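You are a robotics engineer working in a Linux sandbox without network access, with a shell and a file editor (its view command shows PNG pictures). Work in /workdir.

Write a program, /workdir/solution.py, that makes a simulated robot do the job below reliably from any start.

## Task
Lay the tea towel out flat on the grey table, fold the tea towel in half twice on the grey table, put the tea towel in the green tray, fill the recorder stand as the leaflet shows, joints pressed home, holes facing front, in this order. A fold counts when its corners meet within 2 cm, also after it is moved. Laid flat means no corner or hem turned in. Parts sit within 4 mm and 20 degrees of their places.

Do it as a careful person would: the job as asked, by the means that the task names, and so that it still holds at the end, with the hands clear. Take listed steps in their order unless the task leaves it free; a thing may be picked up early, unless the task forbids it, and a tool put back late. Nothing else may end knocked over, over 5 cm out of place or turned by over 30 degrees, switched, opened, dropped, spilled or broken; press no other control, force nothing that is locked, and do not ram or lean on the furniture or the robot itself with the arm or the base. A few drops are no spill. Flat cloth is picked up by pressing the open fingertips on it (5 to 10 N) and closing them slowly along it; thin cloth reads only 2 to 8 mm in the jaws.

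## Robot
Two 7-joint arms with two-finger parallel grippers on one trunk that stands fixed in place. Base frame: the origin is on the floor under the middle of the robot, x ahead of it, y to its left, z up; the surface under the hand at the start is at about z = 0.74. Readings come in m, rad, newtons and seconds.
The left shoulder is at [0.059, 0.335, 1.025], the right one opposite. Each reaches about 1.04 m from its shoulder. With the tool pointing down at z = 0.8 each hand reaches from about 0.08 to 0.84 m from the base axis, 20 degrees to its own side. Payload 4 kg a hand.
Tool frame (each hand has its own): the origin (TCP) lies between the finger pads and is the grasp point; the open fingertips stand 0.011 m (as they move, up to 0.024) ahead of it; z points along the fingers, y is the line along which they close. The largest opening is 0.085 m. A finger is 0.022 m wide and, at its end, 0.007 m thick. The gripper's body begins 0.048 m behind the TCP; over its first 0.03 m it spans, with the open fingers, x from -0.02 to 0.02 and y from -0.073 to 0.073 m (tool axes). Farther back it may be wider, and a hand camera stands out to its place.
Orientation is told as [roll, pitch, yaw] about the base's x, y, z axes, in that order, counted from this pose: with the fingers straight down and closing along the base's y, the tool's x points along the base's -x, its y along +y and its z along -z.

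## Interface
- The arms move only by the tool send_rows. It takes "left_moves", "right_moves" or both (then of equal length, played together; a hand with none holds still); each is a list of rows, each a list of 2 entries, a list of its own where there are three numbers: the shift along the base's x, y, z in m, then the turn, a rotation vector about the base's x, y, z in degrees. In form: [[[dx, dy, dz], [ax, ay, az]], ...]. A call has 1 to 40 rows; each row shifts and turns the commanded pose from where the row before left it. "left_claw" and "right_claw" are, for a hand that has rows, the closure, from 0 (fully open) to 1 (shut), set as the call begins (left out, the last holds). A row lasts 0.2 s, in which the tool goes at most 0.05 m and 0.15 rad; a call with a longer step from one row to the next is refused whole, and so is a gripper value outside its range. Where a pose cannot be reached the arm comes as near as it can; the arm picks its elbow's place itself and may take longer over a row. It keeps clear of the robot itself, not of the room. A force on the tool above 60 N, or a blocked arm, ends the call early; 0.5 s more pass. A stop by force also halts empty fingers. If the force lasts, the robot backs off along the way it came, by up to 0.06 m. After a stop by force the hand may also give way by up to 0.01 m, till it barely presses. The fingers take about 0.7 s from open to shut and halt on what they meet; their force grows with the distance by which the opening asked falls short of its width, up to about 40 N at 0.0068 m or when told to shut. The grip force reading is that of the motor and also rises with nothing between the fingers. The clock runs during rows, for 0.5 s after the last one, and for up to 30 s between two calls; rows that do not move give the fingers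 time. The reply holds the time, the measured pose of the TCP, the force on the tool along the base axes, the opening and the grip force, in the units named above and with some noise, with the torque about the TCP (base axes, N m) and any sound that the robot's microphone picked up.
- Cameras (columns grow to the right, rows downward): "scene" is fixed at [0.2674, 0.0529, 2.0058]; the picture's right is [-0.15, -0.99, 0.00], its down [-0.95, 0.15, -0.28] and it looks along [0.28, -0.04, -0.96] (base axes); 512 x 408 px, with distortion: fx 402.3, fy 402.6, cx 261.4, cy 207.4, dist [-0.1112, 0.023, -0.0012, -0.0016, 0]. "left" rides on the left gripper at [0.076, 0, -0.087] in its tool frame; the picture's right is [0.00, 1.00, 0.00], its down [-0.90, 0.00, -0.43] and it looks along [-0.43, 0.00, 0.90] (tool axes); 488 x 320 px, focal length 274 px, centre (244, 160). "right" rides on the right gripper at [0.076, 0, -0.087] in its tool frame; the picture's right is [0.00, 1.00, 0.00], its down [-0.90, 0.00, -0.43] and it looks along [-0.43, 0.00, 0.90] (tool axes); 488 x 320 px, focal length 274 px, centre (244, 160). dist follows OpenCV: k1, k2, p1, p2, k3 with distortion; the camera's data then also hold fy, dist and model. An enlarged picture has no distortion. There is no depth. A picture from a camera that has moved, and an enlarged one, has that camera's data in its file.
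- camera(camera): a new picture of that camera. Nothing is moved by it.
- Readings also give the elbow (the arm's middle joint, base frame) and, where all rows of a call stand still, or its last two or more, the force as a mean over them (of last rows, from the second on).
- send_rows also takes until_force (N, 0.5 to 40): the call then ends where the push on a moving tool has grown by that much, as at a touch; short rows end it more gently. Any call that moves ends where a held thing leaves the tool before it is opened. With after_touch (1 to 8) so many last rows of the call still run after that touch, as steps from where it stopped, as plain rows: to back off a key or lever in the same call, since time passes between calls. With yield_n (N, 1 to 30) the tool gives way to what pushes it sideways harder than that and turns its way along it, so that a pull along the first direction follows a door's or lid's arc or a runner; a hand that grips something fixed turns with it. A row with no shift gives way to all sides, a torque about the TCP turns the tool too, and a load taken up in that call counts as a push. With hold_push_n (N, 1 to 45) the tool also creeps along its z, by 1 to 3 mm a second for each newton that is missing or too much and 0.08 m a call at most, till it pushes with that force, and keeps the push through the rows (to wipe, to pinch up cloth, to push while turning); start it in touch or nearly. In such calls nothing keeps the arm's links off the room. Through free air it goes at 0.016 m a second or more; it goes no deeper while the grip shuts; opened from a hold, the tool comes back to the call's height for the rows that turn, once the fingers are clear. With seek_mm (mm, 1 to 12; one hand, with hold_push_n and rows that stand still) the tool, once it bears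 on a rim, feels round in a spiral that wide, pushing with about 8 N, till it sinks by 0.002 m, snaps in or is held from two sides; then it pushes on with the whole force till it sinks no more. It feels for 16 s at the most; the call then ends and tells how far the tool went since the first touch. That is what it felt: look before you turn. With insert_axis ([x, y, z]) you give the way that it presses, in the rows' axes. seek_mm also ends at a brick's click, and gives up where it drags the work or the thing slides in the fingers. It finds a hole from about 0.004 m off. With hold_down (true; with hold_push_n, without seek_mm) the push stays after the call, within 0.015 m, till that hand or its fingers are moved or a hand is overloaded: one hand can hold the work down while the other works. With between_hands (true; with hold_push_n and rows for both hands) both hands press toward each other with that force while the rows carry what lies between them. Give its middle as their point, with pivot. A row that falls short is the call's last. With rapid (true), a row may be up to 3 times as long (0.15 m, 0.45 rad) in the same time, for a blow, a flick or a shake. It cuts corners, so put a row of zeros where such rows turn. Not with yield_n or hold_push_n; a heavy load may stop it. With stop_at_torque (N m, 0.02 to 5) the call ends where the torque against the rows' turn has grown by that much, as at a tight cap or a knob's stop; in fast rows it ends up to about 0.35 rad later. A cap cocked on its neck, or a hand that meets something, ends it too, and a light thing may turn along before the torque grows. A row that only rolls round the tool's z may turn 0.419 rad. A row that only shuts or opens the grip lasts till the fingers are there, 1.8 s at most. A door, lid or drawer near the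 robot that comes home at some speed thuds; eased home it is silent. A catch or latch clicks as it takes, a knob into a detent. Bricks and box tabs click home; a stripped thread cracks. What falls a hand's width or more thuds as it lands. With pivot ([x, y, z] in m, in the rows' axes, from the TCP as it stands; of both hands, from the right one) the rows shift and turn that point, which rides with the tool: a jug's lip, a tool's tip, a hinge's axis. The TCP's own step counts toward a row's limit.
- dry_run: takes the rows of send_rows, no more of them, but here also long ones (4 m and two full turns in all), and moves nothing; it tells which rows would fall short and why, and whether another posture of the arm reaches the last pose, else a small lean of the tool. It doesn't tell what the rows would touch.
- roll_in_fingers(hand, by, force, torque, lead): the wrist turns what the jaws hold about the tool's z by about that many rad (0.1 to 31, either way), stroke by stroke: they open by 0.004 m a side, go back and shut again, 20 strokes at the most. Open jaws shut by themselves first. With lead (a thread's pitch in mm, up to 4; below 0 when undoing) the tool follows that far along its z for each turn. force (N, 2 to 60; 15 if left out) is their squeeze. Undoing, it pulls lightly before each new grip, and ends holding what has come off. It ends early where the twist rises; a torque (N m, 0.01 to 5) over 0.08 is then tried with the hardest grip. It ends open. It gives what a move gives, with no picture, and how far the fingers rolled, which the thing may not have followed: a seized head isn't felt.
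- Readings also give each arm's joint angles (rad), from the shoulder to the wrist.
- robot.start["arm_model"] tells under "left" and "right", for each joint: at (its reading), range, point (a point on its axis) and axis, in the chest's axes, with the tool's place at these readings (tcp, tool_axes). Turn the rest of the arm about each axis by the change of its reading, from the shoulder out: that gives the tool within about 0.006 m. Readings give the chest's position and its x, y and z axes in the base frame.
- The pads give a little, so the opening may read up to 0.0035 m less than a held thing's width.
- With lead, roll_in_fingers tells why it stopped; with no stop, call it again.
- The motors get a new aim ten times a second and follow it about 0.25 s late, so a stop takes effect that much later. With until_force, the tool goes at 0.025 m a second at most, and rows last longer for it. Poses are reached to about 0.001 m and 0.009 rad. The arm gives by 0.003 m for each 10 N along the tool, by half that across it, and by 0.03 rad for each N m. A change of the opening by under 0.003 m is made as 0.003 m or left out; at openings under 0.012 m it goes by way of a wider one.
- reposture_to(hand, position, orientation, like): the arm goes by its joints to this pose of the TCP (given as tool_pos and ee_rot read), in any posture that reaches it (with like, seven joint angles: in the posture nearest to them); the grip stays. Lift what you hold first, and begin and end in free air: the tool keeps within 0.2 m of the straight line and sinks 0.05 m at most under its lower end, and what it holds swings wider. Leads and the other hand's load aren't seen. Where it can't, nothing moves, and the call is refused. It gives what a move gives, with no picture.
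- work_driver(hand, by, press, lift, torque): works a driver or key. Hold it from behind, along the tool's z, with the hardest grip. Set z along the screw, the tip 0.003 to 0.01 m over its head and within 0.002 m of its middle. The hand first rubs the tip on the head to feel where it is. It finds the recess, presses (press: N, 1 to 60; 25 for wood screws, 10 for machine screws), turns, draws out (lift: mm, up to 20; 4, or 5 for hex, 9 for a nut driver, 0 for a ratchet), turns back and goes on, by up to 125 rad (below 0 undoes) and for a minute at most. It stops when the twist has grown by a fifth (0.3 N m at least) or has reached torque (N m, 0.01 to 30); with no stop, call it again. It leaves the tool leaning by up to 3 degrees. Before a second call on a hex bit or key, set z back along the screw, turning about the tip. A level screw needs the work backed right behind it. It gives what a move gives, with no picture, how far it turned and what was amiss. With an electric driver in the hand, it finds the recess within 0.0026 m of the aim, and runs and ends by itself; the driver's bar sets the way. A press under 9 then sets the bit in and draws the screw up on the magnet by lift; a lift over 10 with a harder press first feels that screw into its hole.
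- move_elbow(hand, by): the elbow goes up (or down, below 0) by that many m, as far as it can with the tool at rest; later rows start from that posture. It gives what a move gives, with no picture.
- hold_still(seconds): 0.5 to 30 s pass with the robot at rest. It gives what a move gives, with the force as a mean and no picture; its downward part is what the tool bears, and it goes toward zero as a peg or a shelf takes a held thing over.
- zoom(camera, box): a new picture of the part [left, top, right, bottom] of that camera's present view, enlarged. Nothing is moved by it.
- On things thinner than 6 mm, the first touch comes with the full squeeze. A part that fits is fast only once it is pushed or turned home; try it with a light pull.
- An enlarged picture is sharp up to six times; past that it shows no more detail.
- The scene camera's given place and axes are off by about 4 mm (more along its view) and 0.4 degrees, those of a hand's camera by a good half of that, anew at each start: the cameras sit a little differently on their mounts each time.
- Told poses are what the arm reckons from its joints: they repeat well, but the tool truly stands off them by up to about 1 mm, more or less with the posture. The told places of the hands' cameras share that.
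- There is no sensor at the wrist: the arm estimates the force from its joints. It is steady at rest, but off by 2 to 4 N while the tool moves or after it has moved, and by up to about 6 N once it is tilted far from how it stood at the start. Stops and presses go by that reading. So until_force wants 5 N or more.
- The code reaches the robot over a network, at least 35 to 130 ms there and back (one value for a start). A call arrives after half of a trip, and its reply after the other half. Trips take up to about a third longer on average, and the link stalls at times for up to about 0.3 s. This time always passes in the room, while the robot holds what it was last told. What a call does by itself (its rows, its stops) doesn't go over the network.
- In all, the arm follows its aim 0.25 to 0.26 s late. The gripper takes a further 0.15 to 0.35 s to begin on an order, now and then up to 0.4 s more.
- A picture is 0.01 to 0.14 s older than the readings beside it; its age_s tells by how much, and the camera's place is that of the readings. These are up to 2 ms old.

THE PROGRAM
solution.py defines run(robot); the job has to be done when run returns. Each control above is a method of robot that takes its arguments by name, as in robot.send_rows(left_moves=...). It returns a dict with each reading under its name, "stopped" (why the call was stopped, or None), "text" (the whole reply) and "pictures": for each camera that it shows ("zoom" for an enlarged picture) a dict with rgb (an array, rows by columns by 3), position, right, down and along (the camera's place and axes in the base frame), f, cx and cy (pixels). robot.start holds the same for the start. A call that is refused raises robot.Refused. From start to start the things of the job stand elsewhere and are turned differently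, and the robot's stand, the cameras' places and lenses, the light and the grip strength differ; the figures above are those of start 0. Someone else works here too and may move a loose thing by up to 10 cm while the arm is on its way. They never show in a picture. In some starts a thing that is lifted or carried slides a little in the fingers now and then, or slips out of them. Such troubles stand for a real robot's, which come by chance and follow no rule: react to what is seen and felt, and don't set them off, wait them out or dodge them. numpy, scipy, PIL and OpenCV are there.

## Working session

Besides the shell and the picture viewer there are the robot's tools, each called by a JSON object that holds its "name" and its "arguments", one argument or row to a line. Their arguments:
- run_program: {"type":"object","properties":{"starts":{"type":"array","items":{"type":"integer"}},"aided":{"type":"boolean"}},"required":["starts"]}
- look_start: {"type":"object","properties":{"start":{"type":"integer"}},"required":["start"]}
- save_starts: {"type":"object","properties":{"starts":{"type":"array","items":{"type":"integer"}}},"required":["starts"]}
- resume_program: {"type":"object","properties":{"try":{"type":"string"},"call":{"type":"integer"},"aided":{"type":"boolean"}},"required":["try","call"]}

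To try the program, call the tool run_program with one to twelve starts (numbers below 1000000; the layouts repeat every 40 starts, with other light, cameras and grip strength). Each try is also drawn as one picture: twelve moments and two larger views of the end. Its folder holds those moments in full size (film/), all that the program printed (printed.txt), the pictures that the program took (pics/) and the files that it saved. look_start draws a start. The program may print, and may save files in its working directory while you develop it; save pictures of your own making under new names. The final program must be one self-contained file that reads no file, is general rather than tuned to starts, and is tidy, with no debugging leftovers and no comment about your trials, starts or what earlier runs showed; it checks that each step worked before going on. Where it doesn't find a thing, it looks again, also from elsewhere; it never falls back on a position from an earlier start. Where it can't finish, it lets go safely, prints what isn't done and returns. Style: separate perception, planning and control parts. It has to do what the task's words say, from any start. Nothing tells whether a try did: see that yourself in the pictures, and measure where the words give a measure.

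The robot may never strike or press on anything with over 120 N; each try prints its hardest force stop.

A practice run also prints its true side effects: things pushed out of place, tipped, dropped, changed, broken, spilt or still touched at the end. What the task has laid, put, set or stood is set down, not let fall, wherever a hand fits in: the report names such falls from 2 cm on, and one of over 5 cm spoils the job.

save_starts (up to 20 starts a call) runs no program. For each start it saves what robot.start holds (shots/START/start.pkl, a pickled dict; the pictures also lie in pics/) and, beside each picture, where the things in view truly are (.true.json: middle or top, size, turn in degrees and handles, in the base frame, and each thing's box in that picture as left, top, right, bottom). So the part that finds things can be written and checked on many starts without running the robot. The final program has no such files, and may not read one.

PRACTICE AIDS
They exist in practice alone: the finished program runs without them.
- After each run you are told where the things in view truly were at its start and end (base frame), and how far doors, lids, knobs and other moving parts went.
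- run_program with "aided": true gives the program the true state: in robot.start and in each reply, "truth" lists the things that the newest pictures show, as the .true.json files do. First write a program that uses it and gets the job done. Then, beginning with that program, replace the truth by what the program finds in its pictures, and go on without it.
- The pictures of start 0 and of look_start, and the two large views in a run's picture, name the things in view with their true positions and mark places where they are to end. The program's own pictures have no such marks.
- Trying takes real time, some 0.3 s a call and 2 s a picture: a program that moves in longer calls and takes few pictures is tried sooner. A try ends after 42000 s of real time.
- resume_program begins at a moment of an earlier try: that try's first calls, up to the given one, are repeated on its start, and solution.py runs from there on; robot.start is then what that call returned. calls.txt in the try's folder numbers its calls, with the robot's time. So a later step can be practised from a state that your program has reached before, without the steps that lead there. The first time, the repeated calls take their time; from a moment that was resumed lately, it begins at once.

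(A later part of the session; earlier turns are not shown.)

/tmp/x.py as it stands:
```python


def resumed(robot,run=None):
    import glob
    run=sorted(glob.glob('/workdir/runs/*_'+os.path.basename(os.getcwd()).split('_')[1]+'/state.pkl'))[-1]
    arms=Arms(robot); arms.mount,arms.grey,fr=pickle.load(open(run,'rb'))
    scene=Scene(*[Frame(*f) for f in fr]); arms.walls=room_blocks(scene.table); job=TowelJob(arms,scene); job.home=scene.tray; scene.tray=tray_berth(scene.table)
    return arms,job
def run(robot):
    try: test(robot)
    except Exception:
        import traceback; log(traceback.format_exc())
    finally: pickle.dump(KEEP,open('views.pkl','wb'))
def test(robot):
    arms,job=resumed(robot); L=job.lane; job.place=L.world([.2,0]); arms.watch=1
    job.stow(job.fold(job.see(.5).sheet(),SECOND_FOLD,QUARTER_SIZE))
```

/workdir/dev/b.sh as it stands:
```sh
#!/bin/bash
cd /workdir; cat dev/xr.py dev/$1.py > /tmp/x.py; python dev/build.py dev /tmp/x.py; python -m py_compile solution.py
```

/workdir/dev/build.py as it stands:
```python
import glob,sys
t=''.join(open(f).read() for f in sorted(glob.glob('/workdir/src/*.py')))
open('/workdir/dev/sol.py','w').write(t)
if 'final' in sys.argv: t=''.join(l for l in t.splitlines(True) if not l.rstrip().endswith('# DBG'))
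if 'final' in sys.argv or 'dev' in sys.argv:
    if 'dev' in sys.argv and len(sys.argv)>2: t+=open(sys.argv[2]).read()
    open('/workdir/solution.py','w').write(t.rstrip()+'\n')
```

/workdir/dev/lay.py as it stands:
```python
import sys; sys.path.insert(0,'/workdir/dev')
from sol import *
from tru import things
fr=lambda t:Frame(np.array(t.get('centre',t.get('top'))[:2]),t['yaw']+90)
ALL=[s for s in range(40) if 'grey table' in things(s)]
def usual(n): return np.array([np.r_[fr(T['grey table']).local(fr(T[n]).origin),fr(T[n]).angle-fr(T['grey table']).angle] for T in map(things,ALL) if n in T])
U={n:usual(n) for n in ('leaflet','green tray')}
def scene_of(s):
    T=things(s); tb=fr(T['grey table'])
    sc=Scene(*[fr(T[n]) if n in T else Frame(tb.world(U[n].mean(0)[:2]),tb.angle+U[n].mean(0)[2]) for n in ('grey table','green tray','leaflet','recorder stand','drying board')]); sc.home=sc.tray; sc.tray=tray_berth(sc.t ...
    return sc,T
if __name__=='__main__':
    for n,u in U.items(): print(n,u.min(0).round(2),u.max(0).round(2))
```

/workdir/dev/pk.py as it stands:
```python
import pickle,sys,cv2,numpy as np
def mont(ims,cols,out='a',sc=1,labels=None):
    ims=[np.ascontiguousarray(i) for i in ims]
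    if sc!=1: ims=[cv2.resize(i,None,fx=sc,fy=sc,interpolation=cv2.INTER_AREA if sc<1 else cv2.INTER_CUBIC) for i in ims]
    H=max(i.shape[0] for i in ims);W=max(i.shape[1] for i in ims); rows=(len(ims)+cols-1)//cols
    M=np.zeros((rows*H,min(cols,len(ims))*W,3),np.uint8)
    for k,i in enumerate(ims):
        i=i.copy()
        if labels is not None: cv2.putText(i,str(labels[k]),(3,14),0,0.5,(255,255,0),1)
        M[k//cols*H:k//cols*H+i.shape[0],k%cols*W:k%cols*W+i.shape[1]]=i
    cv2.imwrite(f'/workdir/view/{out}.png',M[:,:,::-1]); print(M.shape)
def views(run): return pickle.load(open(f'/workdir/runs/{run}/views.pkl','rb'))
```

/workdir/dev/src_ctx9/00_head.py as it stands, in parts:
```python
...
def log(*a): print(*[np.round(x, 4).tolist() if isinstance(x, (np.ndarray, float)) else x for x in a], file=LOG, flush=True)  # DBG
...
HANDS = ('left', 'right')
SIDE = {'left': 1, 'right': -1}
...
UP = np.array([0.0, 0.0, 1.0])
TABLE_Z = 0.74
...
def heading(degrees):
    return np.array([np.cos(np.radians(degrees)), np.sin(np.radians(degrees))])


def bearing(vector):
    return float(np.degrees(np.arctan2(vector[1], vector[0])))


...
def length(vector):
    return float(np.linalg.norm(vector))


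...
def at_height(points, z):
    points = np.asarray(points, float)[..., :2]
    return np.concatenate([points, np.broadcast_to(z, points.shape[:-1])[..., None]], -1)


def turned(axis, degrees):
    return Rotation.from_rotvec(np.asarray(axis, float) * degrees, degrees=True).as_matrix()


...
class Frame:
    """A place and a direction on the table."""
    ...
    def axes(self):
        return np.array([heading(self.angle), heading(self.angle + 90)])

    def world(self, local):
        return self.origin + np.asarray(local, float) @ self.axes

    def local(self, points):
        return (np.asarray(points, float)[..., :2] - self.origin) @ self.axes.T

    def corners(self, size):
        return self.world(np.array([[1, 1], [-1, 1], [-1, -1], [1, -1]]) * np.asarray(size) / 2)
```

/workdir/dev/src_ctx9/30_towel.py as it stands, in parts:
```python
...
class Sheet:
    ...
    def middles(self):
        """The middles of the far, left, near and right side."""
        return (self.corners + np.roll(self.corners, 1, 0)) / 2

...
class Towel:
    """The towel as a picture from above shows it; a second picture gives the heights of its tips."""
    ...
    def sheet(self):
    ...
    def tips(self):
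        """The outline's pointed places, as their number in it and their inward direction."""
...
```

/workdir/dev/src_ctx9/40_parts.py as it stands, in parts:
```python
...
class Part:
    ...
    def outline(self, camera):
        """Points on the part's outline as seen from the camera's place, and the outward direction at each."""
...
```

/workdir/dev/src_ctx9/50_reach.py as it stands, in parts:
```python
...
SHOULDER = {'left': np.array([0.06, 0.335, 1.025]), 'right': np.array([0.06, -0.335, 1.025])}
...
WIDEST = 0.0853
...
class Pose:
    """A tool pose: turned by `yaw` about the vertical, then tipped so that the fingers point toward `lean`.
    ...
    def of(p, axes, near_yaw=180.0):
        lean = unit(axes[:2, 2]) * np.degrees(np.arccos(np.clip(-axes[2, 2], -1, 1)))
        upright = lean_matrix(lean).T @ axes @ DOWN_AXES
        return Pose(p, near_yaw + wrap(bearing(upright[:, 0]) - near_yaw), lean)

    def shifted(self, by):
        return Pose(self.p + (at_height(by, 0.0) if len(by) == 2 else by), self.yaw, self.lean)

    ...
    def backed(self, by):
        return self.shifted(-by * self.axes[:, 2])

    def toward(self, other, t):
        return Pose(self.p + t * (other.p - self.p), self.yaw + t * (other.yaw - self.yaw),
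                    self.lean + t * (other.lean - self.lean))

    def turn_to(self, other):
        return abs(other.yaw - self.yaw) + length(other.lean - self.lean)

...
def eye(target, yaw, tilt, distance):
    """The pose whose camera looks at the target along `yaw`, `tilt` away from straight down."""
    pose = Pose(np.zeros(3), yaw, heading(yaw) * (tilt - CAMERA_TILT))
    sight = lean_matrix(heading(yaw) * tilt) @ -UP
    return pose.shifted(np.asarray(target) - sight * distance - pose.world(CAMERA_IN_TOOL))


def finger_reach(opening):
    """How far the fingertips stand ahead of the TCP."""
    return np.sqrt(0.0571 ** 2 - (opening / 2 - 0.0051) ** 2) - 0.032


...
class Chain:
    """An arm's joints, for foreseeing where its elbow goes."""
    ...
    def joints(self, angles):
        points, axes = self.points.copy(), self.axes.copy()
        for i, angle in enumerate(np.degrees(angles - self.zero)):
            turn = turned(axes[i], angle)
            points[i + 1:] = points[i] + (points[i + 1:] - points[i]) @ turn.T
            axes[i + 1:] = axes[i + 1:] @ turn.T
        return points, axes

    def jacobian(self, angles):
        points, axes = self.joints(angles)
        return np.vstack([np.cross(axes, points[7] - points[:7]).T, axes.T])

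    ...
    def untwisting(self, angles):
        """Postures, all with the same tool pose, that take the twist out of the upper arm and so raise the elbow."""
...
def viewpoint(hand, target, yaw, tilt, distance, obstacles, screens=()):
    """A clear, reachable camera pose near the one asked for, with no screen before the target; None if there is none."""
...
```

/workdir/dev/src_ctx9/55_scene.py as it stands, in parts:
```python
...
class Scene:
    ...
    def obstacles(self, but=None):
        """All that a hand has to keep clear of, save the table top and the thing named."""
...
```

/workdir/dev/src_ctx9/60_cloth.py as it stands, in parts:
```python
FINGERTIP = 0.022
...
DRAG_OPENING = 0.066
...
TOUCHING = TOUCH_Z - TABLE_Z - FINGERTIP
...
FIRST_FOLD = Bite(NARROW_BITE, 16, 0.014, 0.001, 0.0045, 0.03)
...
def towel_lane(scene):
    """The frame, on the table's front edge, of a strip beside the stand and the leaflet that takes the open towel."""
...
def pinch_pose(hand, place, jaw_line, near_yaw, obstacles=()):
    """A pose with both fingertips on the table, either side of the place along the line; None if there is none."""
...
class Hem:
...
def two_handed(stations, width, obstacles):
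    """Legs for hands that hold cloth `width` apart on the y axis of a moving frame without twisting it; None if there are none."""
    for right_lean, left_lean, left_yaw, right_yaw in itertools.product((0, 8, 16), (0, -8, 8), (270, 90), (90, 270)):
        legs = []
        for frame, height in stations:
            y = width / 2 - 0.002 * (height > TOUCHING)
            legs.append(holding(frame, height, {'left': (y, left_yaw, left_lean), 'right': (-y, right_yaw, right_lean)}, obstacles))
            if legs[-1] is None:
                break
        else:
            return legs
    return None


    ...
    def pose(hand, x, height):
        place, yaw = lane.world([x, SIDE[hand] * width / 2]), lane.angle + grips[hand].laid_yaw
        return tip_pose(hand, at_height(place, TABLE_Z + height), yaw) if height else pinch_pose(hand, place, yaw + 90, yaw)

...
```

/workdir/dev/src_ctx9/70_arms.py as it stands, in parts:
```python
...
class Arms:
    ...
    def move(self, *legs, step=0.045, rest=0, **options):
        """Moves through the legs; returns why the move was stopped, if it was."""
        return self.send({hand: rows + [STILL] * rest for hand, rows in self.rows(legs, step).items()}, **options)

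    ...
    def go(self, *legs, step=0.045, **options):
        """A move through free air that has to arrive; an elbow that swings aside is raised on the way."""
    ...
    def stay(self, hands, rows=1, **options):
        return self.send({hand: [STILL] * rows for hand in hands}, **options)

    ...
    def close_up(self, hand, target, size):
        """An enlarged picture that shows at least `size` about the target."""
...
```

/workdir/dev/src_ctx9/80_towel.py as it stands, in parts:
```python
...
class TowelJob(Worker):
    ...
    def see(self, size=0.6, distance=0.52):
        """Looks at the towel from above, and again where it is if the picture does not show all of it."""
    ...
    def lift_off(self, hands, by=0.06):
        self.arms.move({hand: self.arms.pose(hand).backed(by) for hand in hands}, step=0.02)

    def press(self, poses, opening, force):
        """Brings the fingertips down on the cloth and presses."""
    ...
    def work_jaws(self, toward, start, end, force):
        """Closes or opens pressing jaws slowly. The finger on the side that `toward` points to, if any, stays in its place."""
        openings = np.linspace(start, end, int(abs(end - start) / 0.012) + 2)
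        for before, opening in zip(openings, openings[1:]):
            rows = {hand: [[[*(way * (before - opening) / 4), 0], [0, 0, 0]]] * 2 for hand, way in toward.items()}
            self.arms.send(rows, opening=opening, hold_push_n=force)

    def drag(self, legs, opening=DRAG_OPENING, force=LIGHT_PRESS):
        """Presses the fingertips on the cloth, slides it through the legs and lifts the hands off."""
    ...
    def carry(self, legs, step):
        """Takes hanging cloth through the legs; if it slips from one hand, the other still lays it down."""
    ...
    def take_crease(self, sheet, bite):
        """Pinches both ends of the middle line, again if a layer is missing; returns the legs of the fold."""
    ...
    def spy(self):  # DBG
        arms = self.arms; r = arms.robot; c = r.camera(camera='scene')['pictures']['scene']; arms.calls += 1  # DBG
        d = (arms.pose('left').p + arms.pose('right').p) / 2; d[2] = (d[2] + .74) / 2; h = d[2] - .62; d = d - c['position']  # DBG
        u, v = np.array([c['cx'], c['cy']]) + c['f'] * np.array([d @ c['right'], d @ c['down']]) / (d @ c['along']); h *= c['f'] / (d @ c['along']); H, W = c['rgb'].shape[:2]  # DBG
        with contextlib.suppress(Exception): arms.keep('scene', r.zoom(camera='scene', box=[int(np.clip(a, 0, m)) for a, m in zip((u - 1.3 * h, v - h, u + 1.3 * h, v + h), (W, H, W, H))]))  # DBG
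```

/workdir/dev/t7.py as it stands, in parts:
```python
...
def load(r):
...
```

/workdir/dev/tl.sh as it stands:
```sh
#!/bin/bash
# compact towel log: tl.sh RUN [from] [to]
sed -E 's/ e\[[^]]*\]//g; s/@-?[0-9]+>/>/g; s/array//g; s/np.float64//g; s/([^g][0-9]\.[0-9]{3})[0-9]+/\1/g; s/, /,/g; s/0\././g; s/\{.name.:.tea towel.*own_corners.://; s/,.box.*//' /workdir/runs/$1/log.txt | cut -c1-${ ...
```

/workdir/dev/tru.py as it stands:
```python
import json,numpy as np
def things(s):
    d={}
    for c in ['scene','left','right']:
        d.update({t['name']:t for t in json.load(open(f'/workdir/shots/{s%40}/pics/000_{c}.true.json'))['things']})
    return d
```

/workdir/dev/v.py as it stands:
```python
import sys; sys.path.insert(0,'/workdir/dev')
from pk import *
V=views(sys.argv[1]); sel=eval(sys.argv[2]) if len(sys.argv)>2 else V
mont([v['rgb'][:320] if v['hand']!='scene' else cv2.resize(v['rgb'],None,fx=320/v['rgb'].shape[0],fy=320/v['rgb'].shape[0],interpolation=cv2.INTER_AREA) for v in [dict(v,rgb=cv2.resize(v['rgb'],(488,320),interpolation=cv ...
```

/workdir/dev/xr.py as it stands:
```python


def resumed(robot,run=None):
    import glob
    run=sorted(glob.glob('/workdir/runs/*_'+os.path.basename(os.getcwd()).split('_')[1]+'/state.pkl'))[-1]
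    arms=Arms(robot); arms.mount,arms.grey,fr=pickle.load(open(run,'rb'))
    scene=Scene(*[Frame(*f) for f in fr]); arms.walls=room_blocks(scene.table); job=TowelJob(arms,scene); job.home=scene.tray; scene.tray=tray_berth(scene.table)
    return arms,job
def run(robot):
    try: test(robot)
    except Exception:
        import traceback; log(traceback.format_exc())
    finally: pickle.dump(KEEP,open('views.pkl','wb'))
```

```bash
cd /workdir/dev && cat > t14.py <<'E'
from lay import *
st=pickle.load(open('/workdir/shots/0/start.pkl','rb'))
CH={h:Chain(st['arm_model'][h],st['chest position']) for h in HANDS}
def fk(h,q):
    c=CH[h]; P,A=c.joints(q); R=np.eye(3)
    for a,d in zip(c.axes,np.degrees(q-c.zero)): R=R@turned(a,d)
    return P,R@np.array(st['arm_model'][h]['tool_axes']).T
def track(h,q,poses):
    out=[]
    for a,b in zip(poses,poses[1:]):
        for t in np.linspace(0,1,int(length(b.p-a.p)/.015+a.turn_to(b)/4)+2)[1:]:
            g=a.toward(b,t)
            for _ in range(2):
                P,R=fk(h,q); q=q+np.linalg.pinv(CH[h].jacobian(q),.01)@np.r_[g.p-P[7],Rotation.from_matrix(g.axes@R.T).as_rotvec()]
        out.append(q)
    return out
def side_pose(hand,L,x,y,h,lean,psi,roll):
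    s=SIDE[hand]
    return Pose(at_height(L.world([x,y]),TABLE_Z+h),L.angle+180+s*roll,lean*heading(L.angle-s*(90-psi))).backed(.024)
def home(h):
    q=np.array(st[h+'_joint angles']); P,R=fk(h,q); p=Pose.of(P[7],R,0 if h=='left' else 360)
    H=Pose([.45,.3*SIDE[h],1.05],180); q=track(h,q,[p,H])[-1]; return CH[h].untwisting(q)[-1],H
if __name__=='__main__':
  for h in HANDS: print(h,np.round(st['arm_model'][h]['range'],2).tolist(),home(h)[0].round(2))
  for s,c in ((25,.12),(13,.1),(9,.1),(0,0),(30,0),(35,.05)):
    sc,T=scene_of(s); L=towel_lane(sc); print(s,L,'wall',sc.table.world([-.32,-.6]).round(2))
    for h in HANDS:
        y=c+SIDE[h]*.083; q,H=home(h)
        way=[H,side_pose(h,L,.1,y,.15,45,0,0),side_pose(h,L,-.019,y,0,45,0,0),side_pose(h,L,.12,y,.11,45,0,90),side_pose(h,L,.257,y,.015,45,0,180)]
        for q in track(h,q,way)[1:]:
            P=fk(h,q)[0]; print('   ',h[0],np.degrees(q).round().astype(int),'elbow',P[3].round(2),'span',round(length(P[5]-P[1]),2))
E
python t14.py
```

```text
left [[-3.05, 3.05], [-2.2, 2.2], [-3.05, 3.05], [0.03, 2.53], [-3.05, 3.05], [-2.04, 2.04], [-3.05, 3.05]] [ 0.07  0.21 -0.    1.61 -0.    1.32 -0.07]
right [[-3.05, 3.05], [-2.2, 2.2], [-3.05, 3.05], [0.03, 2.53], [-3.05, 3.05], [-2.04, 2.04], [-3.05, 3.05]] [ 0.07  0.2   0.    1.61 -0.    1.32 -0.07]
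25 Frame(origin=array([0.23218575, 0.24769202]), angle=6.0) wall [ 0.31 -0.52]
    l [-63  52  15 122 -31  57  99] elbow [0.21 0.63 1.28] span 0.37
    l [-31  44  38 108 -43  87  -2] elbow [0.31 0.49 1.32] span 0.44
    l [-19  67  48  88 -65  98 -97] elbow [0.43 0.46 1.18] span 0.54
    r [ 32  69 -52 111 -29 -26  -7] elbow [ 0.39 -0.13  1.18] span 0.42
    r [ 43  46 -14  94 -71  22 -70] elbow [ 0.29 -0.13  1.32] span 0.51
    r [  45   64    5   70  -74   41 -160] elbow [ 0.33 -0.07  1.21] span 0.61
13 Frame(origin=array([0.27486078, 0.12440093]), angle=-5.0) wall [ 0.21 -0.62]
    l [-44  51  -1 131 -43  43  91] elbow [0.29 0.56 1.29] span 0.32
    l [-14  39  21 111 -48  75 -19] elbow [0.32 0.4  1.35] span 0.42
    l [  -3   62   32   87  -65   84 -112] elbow [0.43 0.35 1.22] span 0.54
    r [  9  83 -68 133 -31 -53   8] elbow [ 0.47 -0.27  1.08] span 0.3
    r [ -9  82 -92 116 -77 -48 -31] elbow [ 0.47 -0.4   1.09] span 0.4
    r [-12  99 -93  94 -84 -49 -86] elbow [ 0.47 -0.43  0.97] span 0.5
9 Frame(origin=array([0.28140681, 0.16209696]), angle=-4.0) wall [ 0.23 -0.53]
    l [-46  51   1 126 -38  48  89] elbow [0.28 0.57 1.29] span 0.35
    l [-17  41  24 108 -47  79 -17] elbow [0.32 0.42 1.34] span 0.44
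    l [  -6   64   34   83  -65   88 -111] elbow [0.44 0.38 1.21] span 0.56
    r [ 14  78 -64 127 -31 -45   3] elbow [ 0.46 -0.24  1.12] span 0.34
    r [ -3  75 -83 110 -81 -37 -31] elbow [ 0.46 -0.36  1.14] span 0.43
    r [ -6  91 -83  88 -94 -38 -83] elbow [ 0.48 -0.38  1.03] span 0.53
0 Frame(origin=array([0.38891734, 0.13209716]), angle=-4.0) wall [ 0.34 -0.55]
    l [-31  53 -14 124 -52  38  75] elbow [0.34 0.51 1.28] span 0.36
    l [ -7  43  10  99 -53  69 -37] elbow [0.35 0.37 1.33] span 0.49
    l [   1   66   22   67  -65   80 -133] elbow [0.45 0.33 1.19] span 0.62
    r [-17  84 -70 128 -48 -34  43] elbow [ 0.46 -0.46  1.07] span 0.33
    r [ -23   76  -83  104 -110  -36   11] elbow [ 0.43 -0.5   1.13] span 0.45
    r [ -16   83  -70   76 -137  -37  -39] elbow [ 0.46 -0.46  1.08] span 0.58
30 Frame(origin=array([0.44691734, 0.16909716]), angle=-4.0) wall [ 0.4  -0.52]
    l [-31  54 -12 111 -43  47  65] elbow [0.35 0.51 1.27] span 0.42
    l [-10  49  11  84 -51  77 -42] elbow [0.37 0.39 1.3 ] span 0.55
    l [  -5   75   22   46  -64   88 -143] elbow [0.46 0.37 1.13] span 0.68
    r [-10  74 -59 116 -50 -16  38] elbow [ 0.46 -0.41  1.15] span 0.4
    r [ 15  46  -7  92 -63  41 -64] elbow [ 0.35 -0.26  1.32] span 0.52
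    r [  19   68   10   59  -67   58 -159] elbow [ 0.43 -0.21  1.18] span 0.64
35 Frame(origin=array([0.40550586, 0.02211472]), angle=-4.0) wall [ 0.35 -0.7 ]
    l [-26  54 -21 123 -58  31  71] elbow [0.36 0.48 1.27] span 0.36
    l [ -3  44   5  96 -55  65 -43] elbow [0.35 0.35 1.33] span 0.5
    l [   4   67   19   63  -65   77 -140] elbow [0.45 0.31 1.18] span 0.63
    r [  -6   56  -28  130 -123   24  110] elbow [ 0.41 -0.37  1.26] span 0.32
    r [ -27   62  -65  103 -155  -25   54] elbow [ 0.38 -0.51  1.23] span 0.46
    r [ -14   71  -43   74 -188  -37    1] elbow [ 0.44 -0.43  1.17] span 0.59
```

```bash
cd /workdir/dev
cat > t15.py <<'E'
from lay import *
for s in ALL:
    sc,T=scene_of(s); L=towel_lane(sc); ob=sc.obstacles(); row=[]
    m=Frame(L.world([max(.221,.49-L.origin[0])-.075,0]),L.angle)
    for a in (-70,-80,-90,-100):
      for X in (.52,.59):
        goal=Frame(L.world([max(.165,X-L.origin[0]),0]),a)
        way=np.linspace((*m.origin,m.angle),(*goal.origin,goal.angle),7)
        row.append('.' if two_handed([(Frame(r[:2],r[2]),TOUCHING) for r in way],.21,ob) else 'x')
    print(s,np.round(L.origin,2),round(L.angle),''.join(row),end=' | ')
E
python t15.py
```

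```text
0 [0.39 0.13] -4 ........ | 1 [0.4  0.06] 2 ........ | 2 [0.32 0.09] -3 ........ | 3 [0.3  0.15] -5 ........ | 4 [0.3  0.22] 1 ........ | 5 [0.42 0.05] 0 ........ | 6 [0.25 0.17] 5 ........ | 7 [0.4  0.09] -4 ........ | 8 [0.39 0.16] -6 ........ | 9 [0.28 0.16] -4 ........ | 10 [0.36 0.06] 3 ........ | 11 [0.32 0.22] 1 ........ | 12 [0.33 0.13] 3 ........ | 13 [0.27 0.12] -5 ........ | 14 [0.38 0.08] 2 ........ | 15 [0.32 0.21] -7 ........ | 17 [0.44 0.1 ] -7 ........ | 18 [0.33 0.06] -3 ........ | 19 [0.33 0.05] -6 .......x | 20 [0.26 0.19] 0 ........ | 21 [0.33 0.11] -4 ........ | 22 [0.26 0.23] -1 ........ | 23 [0.4  0.18] -4 ........ | 24 [0.3 0.1] 4 ........ | 25 [0.23 0.25] 6 .......x | 26 [0.34 0.19] -3 ........ | 28 [0.35 0.15] 4 ........ | 29 [0.32 0.19] -3 ........ | 30 [0.45 0.17] -4 ........ | 31 [0.31 0.08] -1 ........ | 32 [0.42 0.08] -5 ........ | 33 [0.26 0.23] 3 ........ | 34 [0.36 0.11] 2 ........ | 35 [0.41 0.02] -4 ........ | 36 [0.27 0.16] 3 ........ | 37 [0.44 0.19] -3 ........ | 38 [0.35 0.12] 4 ........ | 39 [0.34 0.13] 3 ........ | 
```

```bash
cd /workdir && cat > dev/x4.py <<'E'
def side_pose(hand,point,along,lean,roll,opening):
    s=SIDE[hand]
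    return Pose(point,along+180+s*roll,lean*heading(along-s*90)).backed(finger_reach(opening))
def test(robot):
    arms,job=resumed(robot); L=job.lane; job.place=L.world([.2,0]); arms.watch=1
    legs=job.take_crease(job.see().sheet(),FIRST_FOLD)
    job.lift_off(HANDS,.02); job.carry(legs[1:7],.02); arms.stay(HANDS,3); job.carry(legs[7:],.015)
    arms.move({'right':legs[-1]['right'].shifted(-.027*UP)},step=.01)
    arms.stay(HANDS,opening=.03); job.lift_off(HANDS)
    job.place=L.world([.15,0]); m=job.see(.45,.48).sheet().frame
    goal=Frame(L.world([max(.165,.58-L.origin[0]),0]),-90)
    way=np.linspace((*m.origin,m.angle),(*goal.origin,goal.angle),7)
    job.drag(two_handed([(Frame(r[:2],r[2]),TOUCHING) for r in way],.21,job.scene.obstacles()))
    s=job.see(.45,.48).sheet(); log('CORNERS',s.corners,arms.calls)
    a=bearing(s.middles[0]-s.middles[2]); F=Frame(s.middles[2],a)
    edge=s.corners[1]+.049*F.axes[0]
    job.press({'right':pinch_pose('right',F.world([.049,0]),a,90)},.074,14)
    job.work_jaws({'right':F.axes[0]},.074,.054,14)
    p=side_pose('left',at_height(edge-.01*F.axes[0]+.04*F.axes[1],TABLE_Z+.035),a,45,0,.03)
    arms.go({'left':p.shifted([0,.05,.1])},{'left':p},opening=.03)
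    arms.close_up('left',at_height(edge,TABLE_Z),.14); arms.close_up('right',arms.pose('right').p,.14)
E
dev/b.sh x4
```

```text
(no output)
```

{"name": "resume_program", "arguments": {
  "try": "073_start9",
  "call": 100,
  "aided": true
}}

```text
start 9: the program ran to its end; ended at 322 s after 43 calls; force stops 0; side effects: drying towel is still touched; picture: runs/074_start9/film.png
truly, at the start (base frame, m): tea towel middle [0.536, 0.098, 0.762], its own corners [[0.444, 0.037, 0.75], [0.486, 0.097, 0.741], [0.679, 0.073, 0.741], [0.475, 0.19, 0.741]], 24% lying open; grey table top [0.594, 0.045, 0.74], turned -94.0 degrees; towel tray top [0.505, 0.41, 0.744], turned -123.0 degrees; recorder stand middle [0.486, -0.129, 0.765], turned -83.0 degrees; cleaning rod middle [0.602, -0.411, 0.855], turned -91.0 degrees; cream foot joint middle [0.409, -0.345, 0.781], turned -91.0 degrees; red foot joint middle [0.352, -0.394, 0.781], turned 139.0 degrees; blue foot joint middle [0.345, -0.344, 0.781], turned -91.0 degrees; cream middle joint middle [0.471, -0.415, 0.835], turned -91.0 degrees; cream head joint middle [0.537, -0.348, 0.811], turned -91.0 degrees; red middle joint middle [0.535, -0.416, 0.835], turned -91.0 degrees; red head joint middle [0.473, -0.347, 0.811], turned -91.0 degrees; blue middle joint middle [0.601, -0.35, 0.835], turned -91.0 degrees; blue head joint middle [0.407, -0.413, 0.811], turned -91.0 degrees; drying board middle [0.472, -0.381, 0.759], turned -91.0 degrees; leaflet middle [0.762, -0.326, 0.873], turned -90.0 degrees
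truly, at the end (base frame, m): tea towel middle [0.581, 0.152, 0.742], its own corners [[0.725, 0.241, 0.743], [0.438, 0.239, 0.743], [0.433, 0.238, 0.741], [0.727, 0.243, 0.741]], 49% lying open; grey table top [0.594, 0.045, 0.74], turned -94.0 degrees; towel tray top [0.472, 0.533, 0.744], turned -94.0 degrees; recorder stand middle [0.486, -0.129, 0.765], turned -83.0 degrees; cream foot joint middle [0.409, -0.345, 0.781], turned -91.0 degrees; red foot joint middle [0.352, -0.394, 0.781], turned 139.0 degrees; blue foot joint middle [0.345, -0.344, 0.781], turned -91.0 degrees; cream middle joint middle [0.471, -0.415, 0.835], turned -91.0 degrees; cream head joint middle [0.537, -0.348, 0.811], turned -91.0 degrees; red middle joint middle [0.535, -0.416, 0.835], turned -91.0 degrees; red head joint middle [0.473, -0.347, 0.811], turned -91.0 degrees; blue middle joint middle [0.601, -0.35, 0.835], turned -91.0 degrees; blue head joint middle [0.407, -0.413, 0.811], turned -91.0 degrees; green tray middle [0.472, 0.533, 0.755], turned -94.0 degrees
```

```bash
cd /workdir; cat dev/tc.sh; tail -32 runs/074_start9/log.txt | sed -E 's/ e\[[^]]*\]//g' | cut -c1-200; python dev/v.py 074_start9 'V[3:]' 2 1.4
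```

```text
#!/bin/bash
# only the lines that matter: moves without press and corners
cd /workdir; dev/tl.sh $1 1 999 ${2:-150} | sed -E 's/ F\[[^]]*\]//g; s/^SEE ([.0-9]+).*top_z.: ([.0-9]+).*/SEE \1 top \2/' | awk '/^ +C /{ if ($0!=last && keep) print; last=$0; next} /^ +#/{keep=($0 ~ /g\.00/ || prev ~ /g\.00/ || pp ~ /g\.00/); pp=prev; prev=$0; if(keep) print; next} !/elbow/{print}'
      C [[339, 306, 3], [316, 20, 3], [316, 16, 1], [337, 308, 1], 0.749]
   #27 t281 l<[0.4321, 0.2597, 0.7615] y265 l0@175> F[0.5, 0.5, 0.4] g0.0659 r<[0.4132, 0.0512, 0.7629] y265 l8@85> F[0.7, 0.6, 1.0] g0.0664  
      C [[339, 306, 3], [316, 20, 3], [316, 16, 1], [337, 308, 1], 0.749]
   #28 t282 l<[0.432, 0.2594, 0.7592] y265 l0@-95> F[0.1, -0.3, 7.2] g0.0664 r<[0.4132, 0.0517, 0.7601] y265 l8@85> F[0.4, -0.4, 2.4] g0.0664 6  
      C [[339, 306, 3], [316, 20, 3], [316, 16, 1], [338, 308, 1], 0.749]
   #29 t289 l<[0.6861, 0.1449, 0.759] y180 l1@11> F[-0.5, 1.8, 5.4] g0.0664 r<[0.4765, 0.146, 0.7593] y180 l8@1> F[-2.3, -2.5, 6.0] g0.0668 6  
      C [[724, 242, 3], [435, 240, 3], [431, 240, 1], [726, 243, 1], 0.75]
   #30 t290 l<[0.6839, 0.1443, 0.8136] y180 l0@-0> F[0.1, 0.2, -2.2] g0.0659 r<[0.4672, 0.146, 0.8158] y180 l8@1> F[-0.9, 0.7, -3.2] g0.0664  
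      C [[724, 241, 3], [435, 241, 3], [431, 240, 1], [726, 243, 1], 0.748]
   #31 t293 l<[0.6838, 0.3966, 0.8137] y180 l0@-0> F[0.8, -0.1, -0.3] g0.0659  
      C [[724, 241, 3], [435, 241, 3], [431, 240, 1], [726, 243, 1], 0.748]
   #32 t298 r<[0.4194, -0.3699, 1.1] y180 l0@12> F[0.4, 1.1, -0.4] g0.0664  
      C [[724, 241, 3], [435, 241, 3], [431, 240, 1], [726, 243, 1], 0.748]
   #33 t302 l<[0.5028, 0.1474, 1.1116] y180 l26@-0> F[1.3, 0.7, -1.8] g0.0848  
      C [[724, 241, 3], [435, 241, 3], [431, 240, 1], [726, 243, 1], 0.748]
SEE area 0.0577 sides [0.1933, 0.299, 0.1918, 0.2957] fault 0.0056 skew 0.0027
TRUE open 0.51 top 0.748 03 12 01 23 02 13 [3, 4, 289, 295, 293, 291]
CORNERS [[0.7304, 0.2419], [0.4314, 0.2431], [0.4334, 0.0513], [0.7291, 0.0486]] 34
   #35 t306 l<[0.4504, 0.4008, 1.1301] y270 l0@-68> F[-1.3, 1.6, -0.2] g0.0739  
      C [[724, 241, 3], [435, 241, 3], [431, 240, 1], [726, 243, 1], 0.748]
   #36 t312 r<[0.4819, 0.1473, 0.8392] y90 l0@-27> F[-0.8, -0.1, -0.4] g0.0743  
      C [[724, 241, 3], [435, 241, 3], [431, 240, 1], [726, 243, 1], 0.748]
   #37 t314 r<[0.4822, 0.1464, 0.7596] y90 l0@149> F[-0.1, 0.4, -0.4] g0.0743  
      C [[724, 241, 3], [435, 241, 3], [431, 240, 1], [726, 243, 1], 0.748]
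   #38 t315 r<[0.483, 0.1479, 0.7561] y90 l1@119> F[-2.4, -1.6, 12.8] g0.0756 14  
      C [[725, 241, 3], [437, 242, 3], [432, 241, 1], [726, 243, 1], 0.748]
   #39 t316 r<[0.4873, 0.15, 0.7588] y90 l1@132> F[-2.9, -0.3, 15.2] g0.0655 14  
      C [[725, 241, 3], [437, 242, 3], [433, 241, 1], [727, 243, 1], 0.754]
   #40 t318 r<[0.4914, 0.151, 0.7613] y90 l1@129> F[-4.5, 0.1, 17.5] g0.0552 14  
      C [[725, 241, 3], [438, 239, 3], [433, 239, 1], [727, 243, 1], 0.759]
   #41 t322 l<[0.4707, 0.2988, 0.7913] y180 l45@-90> F[2.3, 0.5, -2.3] g0.0296  
      C [[725, 241, 3], [438, 239, 3], [433, 238, 1], [727, 243, 1], 0.759]
(896, 1366, 3)
```

View /workdir/view/a.png

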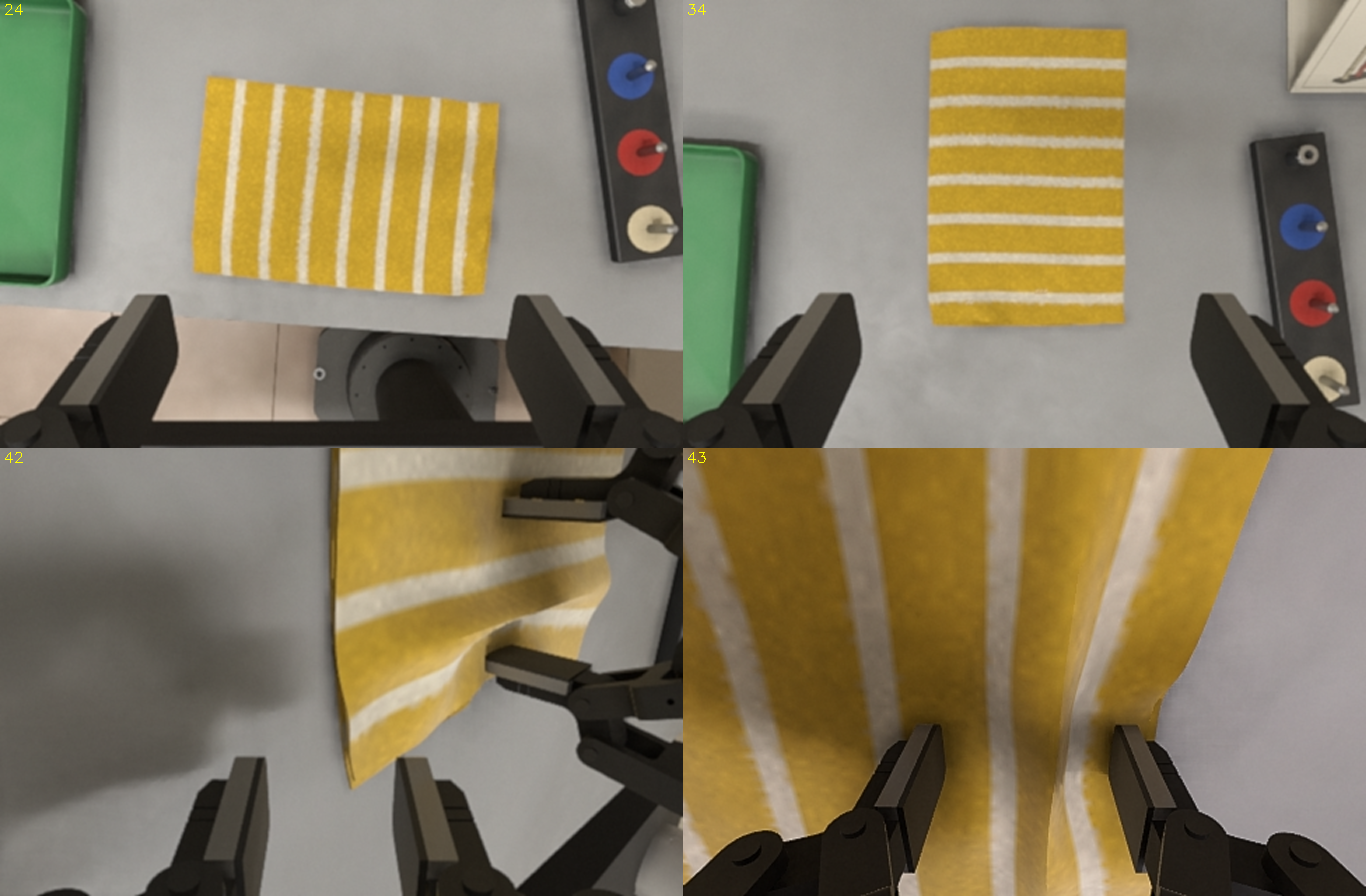

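```bash
cd /workdir
cat > dev/x4.py <<'E'
def side_pose(point,along,lean,roll,opening,psi=0):
    return Pose(point,along+180+roll,lean*heading(along-90+psi)).backed(finger_reach(opening))
def test(robot):
    arms,job=resumed(robot); L=job.lane; job.place=L.world([.2,0]); arms.watch=1
    legs=job.take_crease(job.see().sheet(),FIRST_FOLD)
    job.lift_off(HANDS,.02); job.carry(legs[1:7],.02); arms.stay(HANDS,3); job.carry(legs[7:],.015)
    arms.stay(['left'],opening=.03); job.lift_off(['left'])
    crease=Frame((legs[-1]['left'].p+legs[-1]['right'].p)[:2]/2,L.angle); m=Frame(crease.world([-.0975+.014,0]),L.angle)
    r=m.local(legs[-1]['right'].p); ryaw=legs[-1]['right'].yaw-L.angle
    goal=Frame(L.world([.146-.028,.33-L.origin[1]-.0975]),L.angle-90); way=[]
    for row in np.linspace((*m.origin,m.angle),(*goal.origin,goal.angle),7)+np.outer(np.sin(np.linspace(0,np.pi,7)),[.04,0,0]):
        F=Frame(row[:2],row[2]); way.append({'left':pinch_pose('left',F.world([0,.105]),F.angle,F.angle+270),'right':Pose(at_height(F.world(r),TABLE_Z+FINGERTIP+.008),F.angle+ryaw)})
    log(way)
    arms.move({'right':way[0]['right']},step=.01)
    p=way[0]['left'].backed(finger_reach(DRAG_OPENING)-finger_reach(0))
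    arms.go({'left':p.backed(.06)},{'left':p},opening=DRAG_OPENING,step=.025); arms.stay(['left'],3,hold_push_n=8)
    sunk=arms.pose('left').p-way[0]['left'].p
    arms.move(*({'left':w['left'].shifted(sunk),'right':w['right']} for w in way[1:]),step=.01,rest=1)
    job.lift_off(['left'])
    c=L.world([.12,.33-L.origin[1]]); e=eye(at_height(c,TABLE_Z),L.angle+90,10,.42); e=viewpoint('left',at_height(c,TABLE_Z),270,15,.42,job.obstacles('left')); log(e)
    arms.go({'left':arms.pose('left').shifted([0,.12,.1])},{'left':e},opening=WIDEST)
    T=Towel([arms.close_up('left',at_height(c,TABLE_Z),.36)],Frame(c,L.angle))
    log('TIPS',[(T.outline[i].round(4).tolist(),round(a)) for i,a in T.tips()],[(c.tip.round(4).tolist(),round(c.sharp,2)) for c in T.corners().values()],arms.calls)
    for y in (.33,.28,.23,.18):
      for x in (0,-.05):
        p=side_pose(at_height(L.world([-.019+x,y-L.origin[1]-.016]),TABLE_Z),L.angle,40,0,.03)
        rows=arms.rows([{'left':p.shifted([.05,.1,.1])},{'left':p}],.045)
        log(x,y,length(p.backed(.31).p-SHOULDER['left']),robot.dry_run(left_moves=rows['left'])['text'][:200].replace('\n',' '))
E
sed -i 's/(270, 90), (90, 270)):/(270, 90), (270, 90)):/' src/60_cloth.py; dev/b.sh x4
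```

```text
(no output)
```

{"name": "resume_program", "arguments": {
  "try": "073_start9",
  "call": 100,
  "aided": true
}}

```text
start 9: the program ran to its end; ended at 271 s after 34 calls; force stops 0; side effects: drying towel is still touched; picture: runs/075_start9/film.png
truly, at the start (base frame, m): tea towel middle [0.536, 0.098, 0.762], its own corners [[0.444, 0.037, 0.75], [0.486, 0.097, 0.741], [0.679, 0.073, 0.741], [0.475, 0.19, 0.741]], 24% lying open; grey table top [0.594, 0.045, 0.74], turned -94.0 degrees; towel tray top [0.505, 0.41, 0.744], turned -123.0 degrees; recorder stand middle [0.486, -0.129, 0.765], turned -83.0 degrees; cleaning rod middle [0.602, -0.411, 0.855], turned -91.0 degrees; cream foot joint middle [0.409, -0.345, 0.781], turned -91.0 degrees; red foot joint middle [0.352, -0.394, 0.781], turned 139.0 degrees; blue foot joint middle [0.345, -0.344, 0.781], turned -91.0 degrees; cream middle joint middle [0.471, -0.415, 0.835], turned -91.0 degrees; cream head joint middle [0.537, -0.348, 0.811], turned -91.0 degrees; red middle joint middle [0.535, -0.416, 0.835], turned -91.0 degrees; red head joint middle [0.473, -0.347, 0.811], turned -91.0 degrees; blue middle joint middle [0.601, -0.35, 0.835], turned -91.0 degrees; blue head joint middle [0.407, -0.413, 0.811], turned -91.0 degrees; drying board middle [0.472, -0.381, 0.759], turned -91.0 degrees; leaflet middle [0.762, -0.326, 0.873], turned -90.0 degrees
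truly, at the end (base frame, m): tea towel middle [0.405, 0.222, 0.741], its own corners [[0.554, 0.305, 0.743], [0.275, 0.32, 0.724], [0.273, 0.32, 0.718], [0.556, 0.307, 0.741]], 48% lying open; grey table top [0.594, 0.045, 0.74], turned -94.0 degrees; towel tray top [0.472, 0.533, 0.744], turned -94.0 degrees; recorder stand middle [0.486, -0.129, 0.765], turned -83.0 degrees; cleaning rod middle [0.602, -0.411, 0.855], turned -91.0 degrees; cream foot joint middle [0.409, -0.345, 0.781], turned -91.0 degrees; red foot joint middle [0.352, -0.394, 0.781], turned 139.0 degrees; blue foot joint middle [0.345, -0.344, 0.781], turned -91.0 degrees; cream middle joint middle [0.471, -0.415, 0.835], turned -91.0 degrees; cream head joint middle [0.537, -0.348, 0.811], turned -91.0 degrees; red head joint middle [0.473, -0.347, 0.811], turned -91.0 degrees; blue middle joint middle [0.601, -0.35, 0.835], turned -91.0 degrees; blue head joint middle [0.407, -0.413, 0.811], turned -91.0 degrees; green tray middle [0.472, 0.533, 0.755], turned -94.0 degrees
```

```bash
cd /workdir; tail -24 runs/075_start9/log.txt | sed -E 's/ e\[[^]]*\]//g' | cut -c1-420; tail -9 runs/075_start9/calls.txt | cut -c1-60; python dev/v.py 075_start9 'V[-1:]' 1 1.6
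```

```text
      C [[338, 304, 3], [322, 15, 3], [321, 12, 1], [337, 306, 1], 0.785]
[{'left': <[0.426, 0.2603, 0.769] y266 l0@-180>, 'right': <[0.4935, 0.0287, 0.77] y266 l0@0>}, {'left': <[0.4706, 0.2662, 0.769] y251 l0@-180>, 'right': <[0.4759, 0.0251, 0.77] y251 l0@0>}, {'left': <[0.5076, 0.2654, 0.769] y236 l0@-180>, 'right': <[0.4503, 0.0312, 0.77] y236 l0@0>}, {'left': <[0.5313, 0.2587, 0.769] y221 l0@-180>, 'right': <[0.4153, 0.0472, 0.77] y221 l0@0>}, {'left': <[0.5388, 0.2473, 0.769] y206 l
   #20 t255 r<[0.4943, 0.0284, 0.7698] y266 l0@131> F[-1.1, 0.6, 0.3] g0.0023  
      C [[338, 304, 3], [322, 15, 3], [322, 12, 1], [337, 306, 1], 0.761]
   #21 t256 l<[0.426, 0.2605, 0.7619] y266 l0@-128> F[-0.5, 0.7, 0.0] g0.0655  
      C [[338, 304, 3], [322, 15, 3], [322, 12, 1], [337, 306, 1], 0.762]
   #22 t258 l<[0.4262, 0.2607, 0.759] y266 l0@86> F[-1.2, 0.2, 8.7] g0.0664 8  
      C [[338, 304, 4], [322, 15, 3], [322, 12, 1], [337, 306, 1], 0.762]
   #23 t265 l<[0.5123, 0.2178, 0.7591] y176 l0@-4> F[1.4, 1.3, 8.6] g0.0659 r<[0.2778, 0.1505, 0.7696] y176 l0@176> F[0.2, -0.5, -1.1] g0.0023  
      C [[554, 306, 4], [275, 320, -16], [273, 320, -22], [556, 308, 1], 0.761]
   #24 t266 l<[0.5095, 0.2173, 0.8151] y176 l0@-94> F[1.2, -1.3, -2.6] g0.0655  
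      C [[554, 305, 3], [275, 320, -16], [273, 320, -22], [556, 307, 1], 0.761]
<[0.4142, 0.3711, 1.0463] y270 l10@90>
   #25 t270 l<[0.4141, 0.3707, 1.0471] y270 l10@90> F[-0.6, -0.1, -1.9] g0.0853  
      C [[554, 305, 3], [275, 320, -16], [273, 320, -22], [556, 307, 1], 0.761]
TIPS [([0.2637, 0.1548], 39), ([0.2865, 0.1372], 51), ([0.5446, 0.1151], 131), ([0.553, 0.306], 225), ([0.2764, 0.3213], -51), ([0.266, 0.2739], 2)] [([0.2637, 0.1548], -0.54), ([0.2622, 0.1543], np.float64(-0.21)), ([0.2829, 0.1363], np.float64(0.76)), ([0.2827, 0.1361], np.float64(0.17)), ([0.5465, 0.1137], np.float64(0.31)), ([0.5425, 0.1133], np.float64(0.77)), ([0.5547, 0.3072], np.float64(0.8)), ([0.5549, 0.308
0 0.33 0.302 every row is in reach
-0.05 0.33 0.2687 every row is in reach
0 0.28 0.2697 every row is in reach
-0.05 0.28 0.2317 every row is in reach
0 0.23 0.2434 every row is in reach
-0.05 0.23 0.2005 left hand would fall short: row 22, 23 (row 22: joint 4 at its end (1 is at the shoulder); short by 0.024 m and 0.0 rad; no clear posture reaches the last pose from here; it does with the tool turned 
0 0.18 0.2253 left hand would fall short: row 23 (row 23: joint 4 at its end (1 is at the shoulder); short by 0.025 m and 0.0 rad; no clear posture reaches the last pose from here; it does with the tool turned by [
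-0.05 0.18 0.1782 left hand would fall short: row 21, 22, 23 (row 21: joint 4 at its end (1 is at the shoulder); short by 0.03 m and 0.0 rad; no clear posture reaches the last pose from here; it does with the tool turn
126 270.4 s zoom
127 270.9 s dry_run
128 270.9 s dry_run
129 271.0 s dry_run
130 271.0 s dry_run
131 271.1 s dry_run
132 271.1 s dry_run
133 271.1 s dry_run
134 271.2 s dry_run
(512, 781, 3)
```

View /workdir/view/a.png

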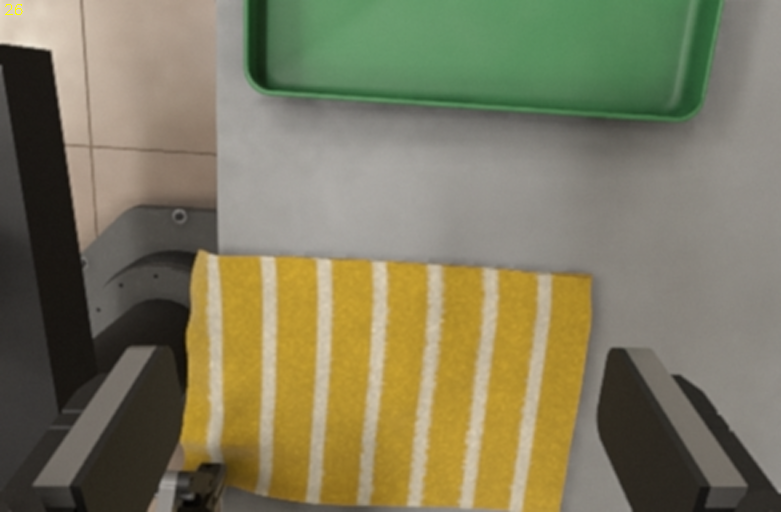

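```bash
cd /workdir && cat > dev/x4.py <<'E'
def by_point(point,yaw,lean,local):
    p=Pose(point,yaw,lean); return p.shifted(-p.axes@local)
def test(robot):
    arms,job=resumed(robot); L=job.lane; arms.watch=1
    near,far=np.array([.2764,.3213]),np.array([.5547,.3072]); a=bearing(far-near); F=Frame(L.world([0,L.local(near)[1]]),a)
    lean=38*heading(a-90); w=.06
    def low(x,u,z,w): return {'left':by_point(at_height(F.world([x,u]),TABLE_Z+z),a+180,lean,np.array([0,-w/2,finger_reach(w)]))}
    log(low(0,0,0,w)['left'].axes)
    pic=lambda h='left',s=.12: arms.close_up(h,arms.pose(h).backed(-.015).p,s)
    arms.go(low(.1,.06,.2,w),low(-.016,.015,.04,w),opening=w)
    arms.move(low(-.016,.015,-.026,w),step=.012); pic()
    arms.move(low(-.016,-.009,-.026,w),step=.008); pic()
    arms.move(low(-.021,-.009,.004,w),step=.008); pic()
    for w in (.045,.03,.015,0): arms.move(low(-.021,-.009,.004,w),opening=w,step=.004)
    pic()
    # flip
    r0=arms.pose('right'); hold=np.array([0,0,finger_reach(0)-.012]); l0=arms.pose('left')
    P0={h:np.r_[F.local(arms.pose(h).world(hold)),arms.pose(h).world(hold)[2]-TABLE_Z] for h in HANDS}
    X=F.local(far)[0]; P1={'left':np.array([X-.008,-.003,.026]),'right':np.array([X-.022,-.195+.014,.024])}
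    legs=[]
    for t in np.linspace(0,1,9)[1:]:
        k=(1-np.cos(np.pi*t))/2; leg={}
        for h in HANDS:
            q=P0[h]+k*(P1[h]-P0[h])+np.sin(np.pi*t)*np.array([0,-SIDE[h]*.006,.085])
            leg[h]=by_point(at_height(F.world(q[:2]),TABLE_Z+q[2]),a+180+(175*t if h=='left' else -110*t),lean if h=='left' else 15*t*heading(a+90),hold)
        legs.append(leg)
    for i in range(0,8,2):
        arms.move(*legs[i:i+2],step=.015); log(np.degrees(arms.now['left_joint angles']).round(),np.degrees(arms.now['right_joint angles']).round()); job.spy()
    pic('left',.2); pic('right',.2); log('CALLS',arms.calls)
    l=legs[-1]['left']; r=legs[-1]['right']; l=l.shifted(-.008*l.axes[:,1])
    arms.move({'left':l,'right':r},opening=.018,rest=2)
    arms.move({'left':l.shifted(.03*F.axes[1]),'right':r.shifted(.03*UP)},step=.008)
    job.lift_off(HANDS); job.place=F.world([.2,-.1]); job.see(.33,.48)
E
dev/b.sh x4
```

```text
(no output)
```

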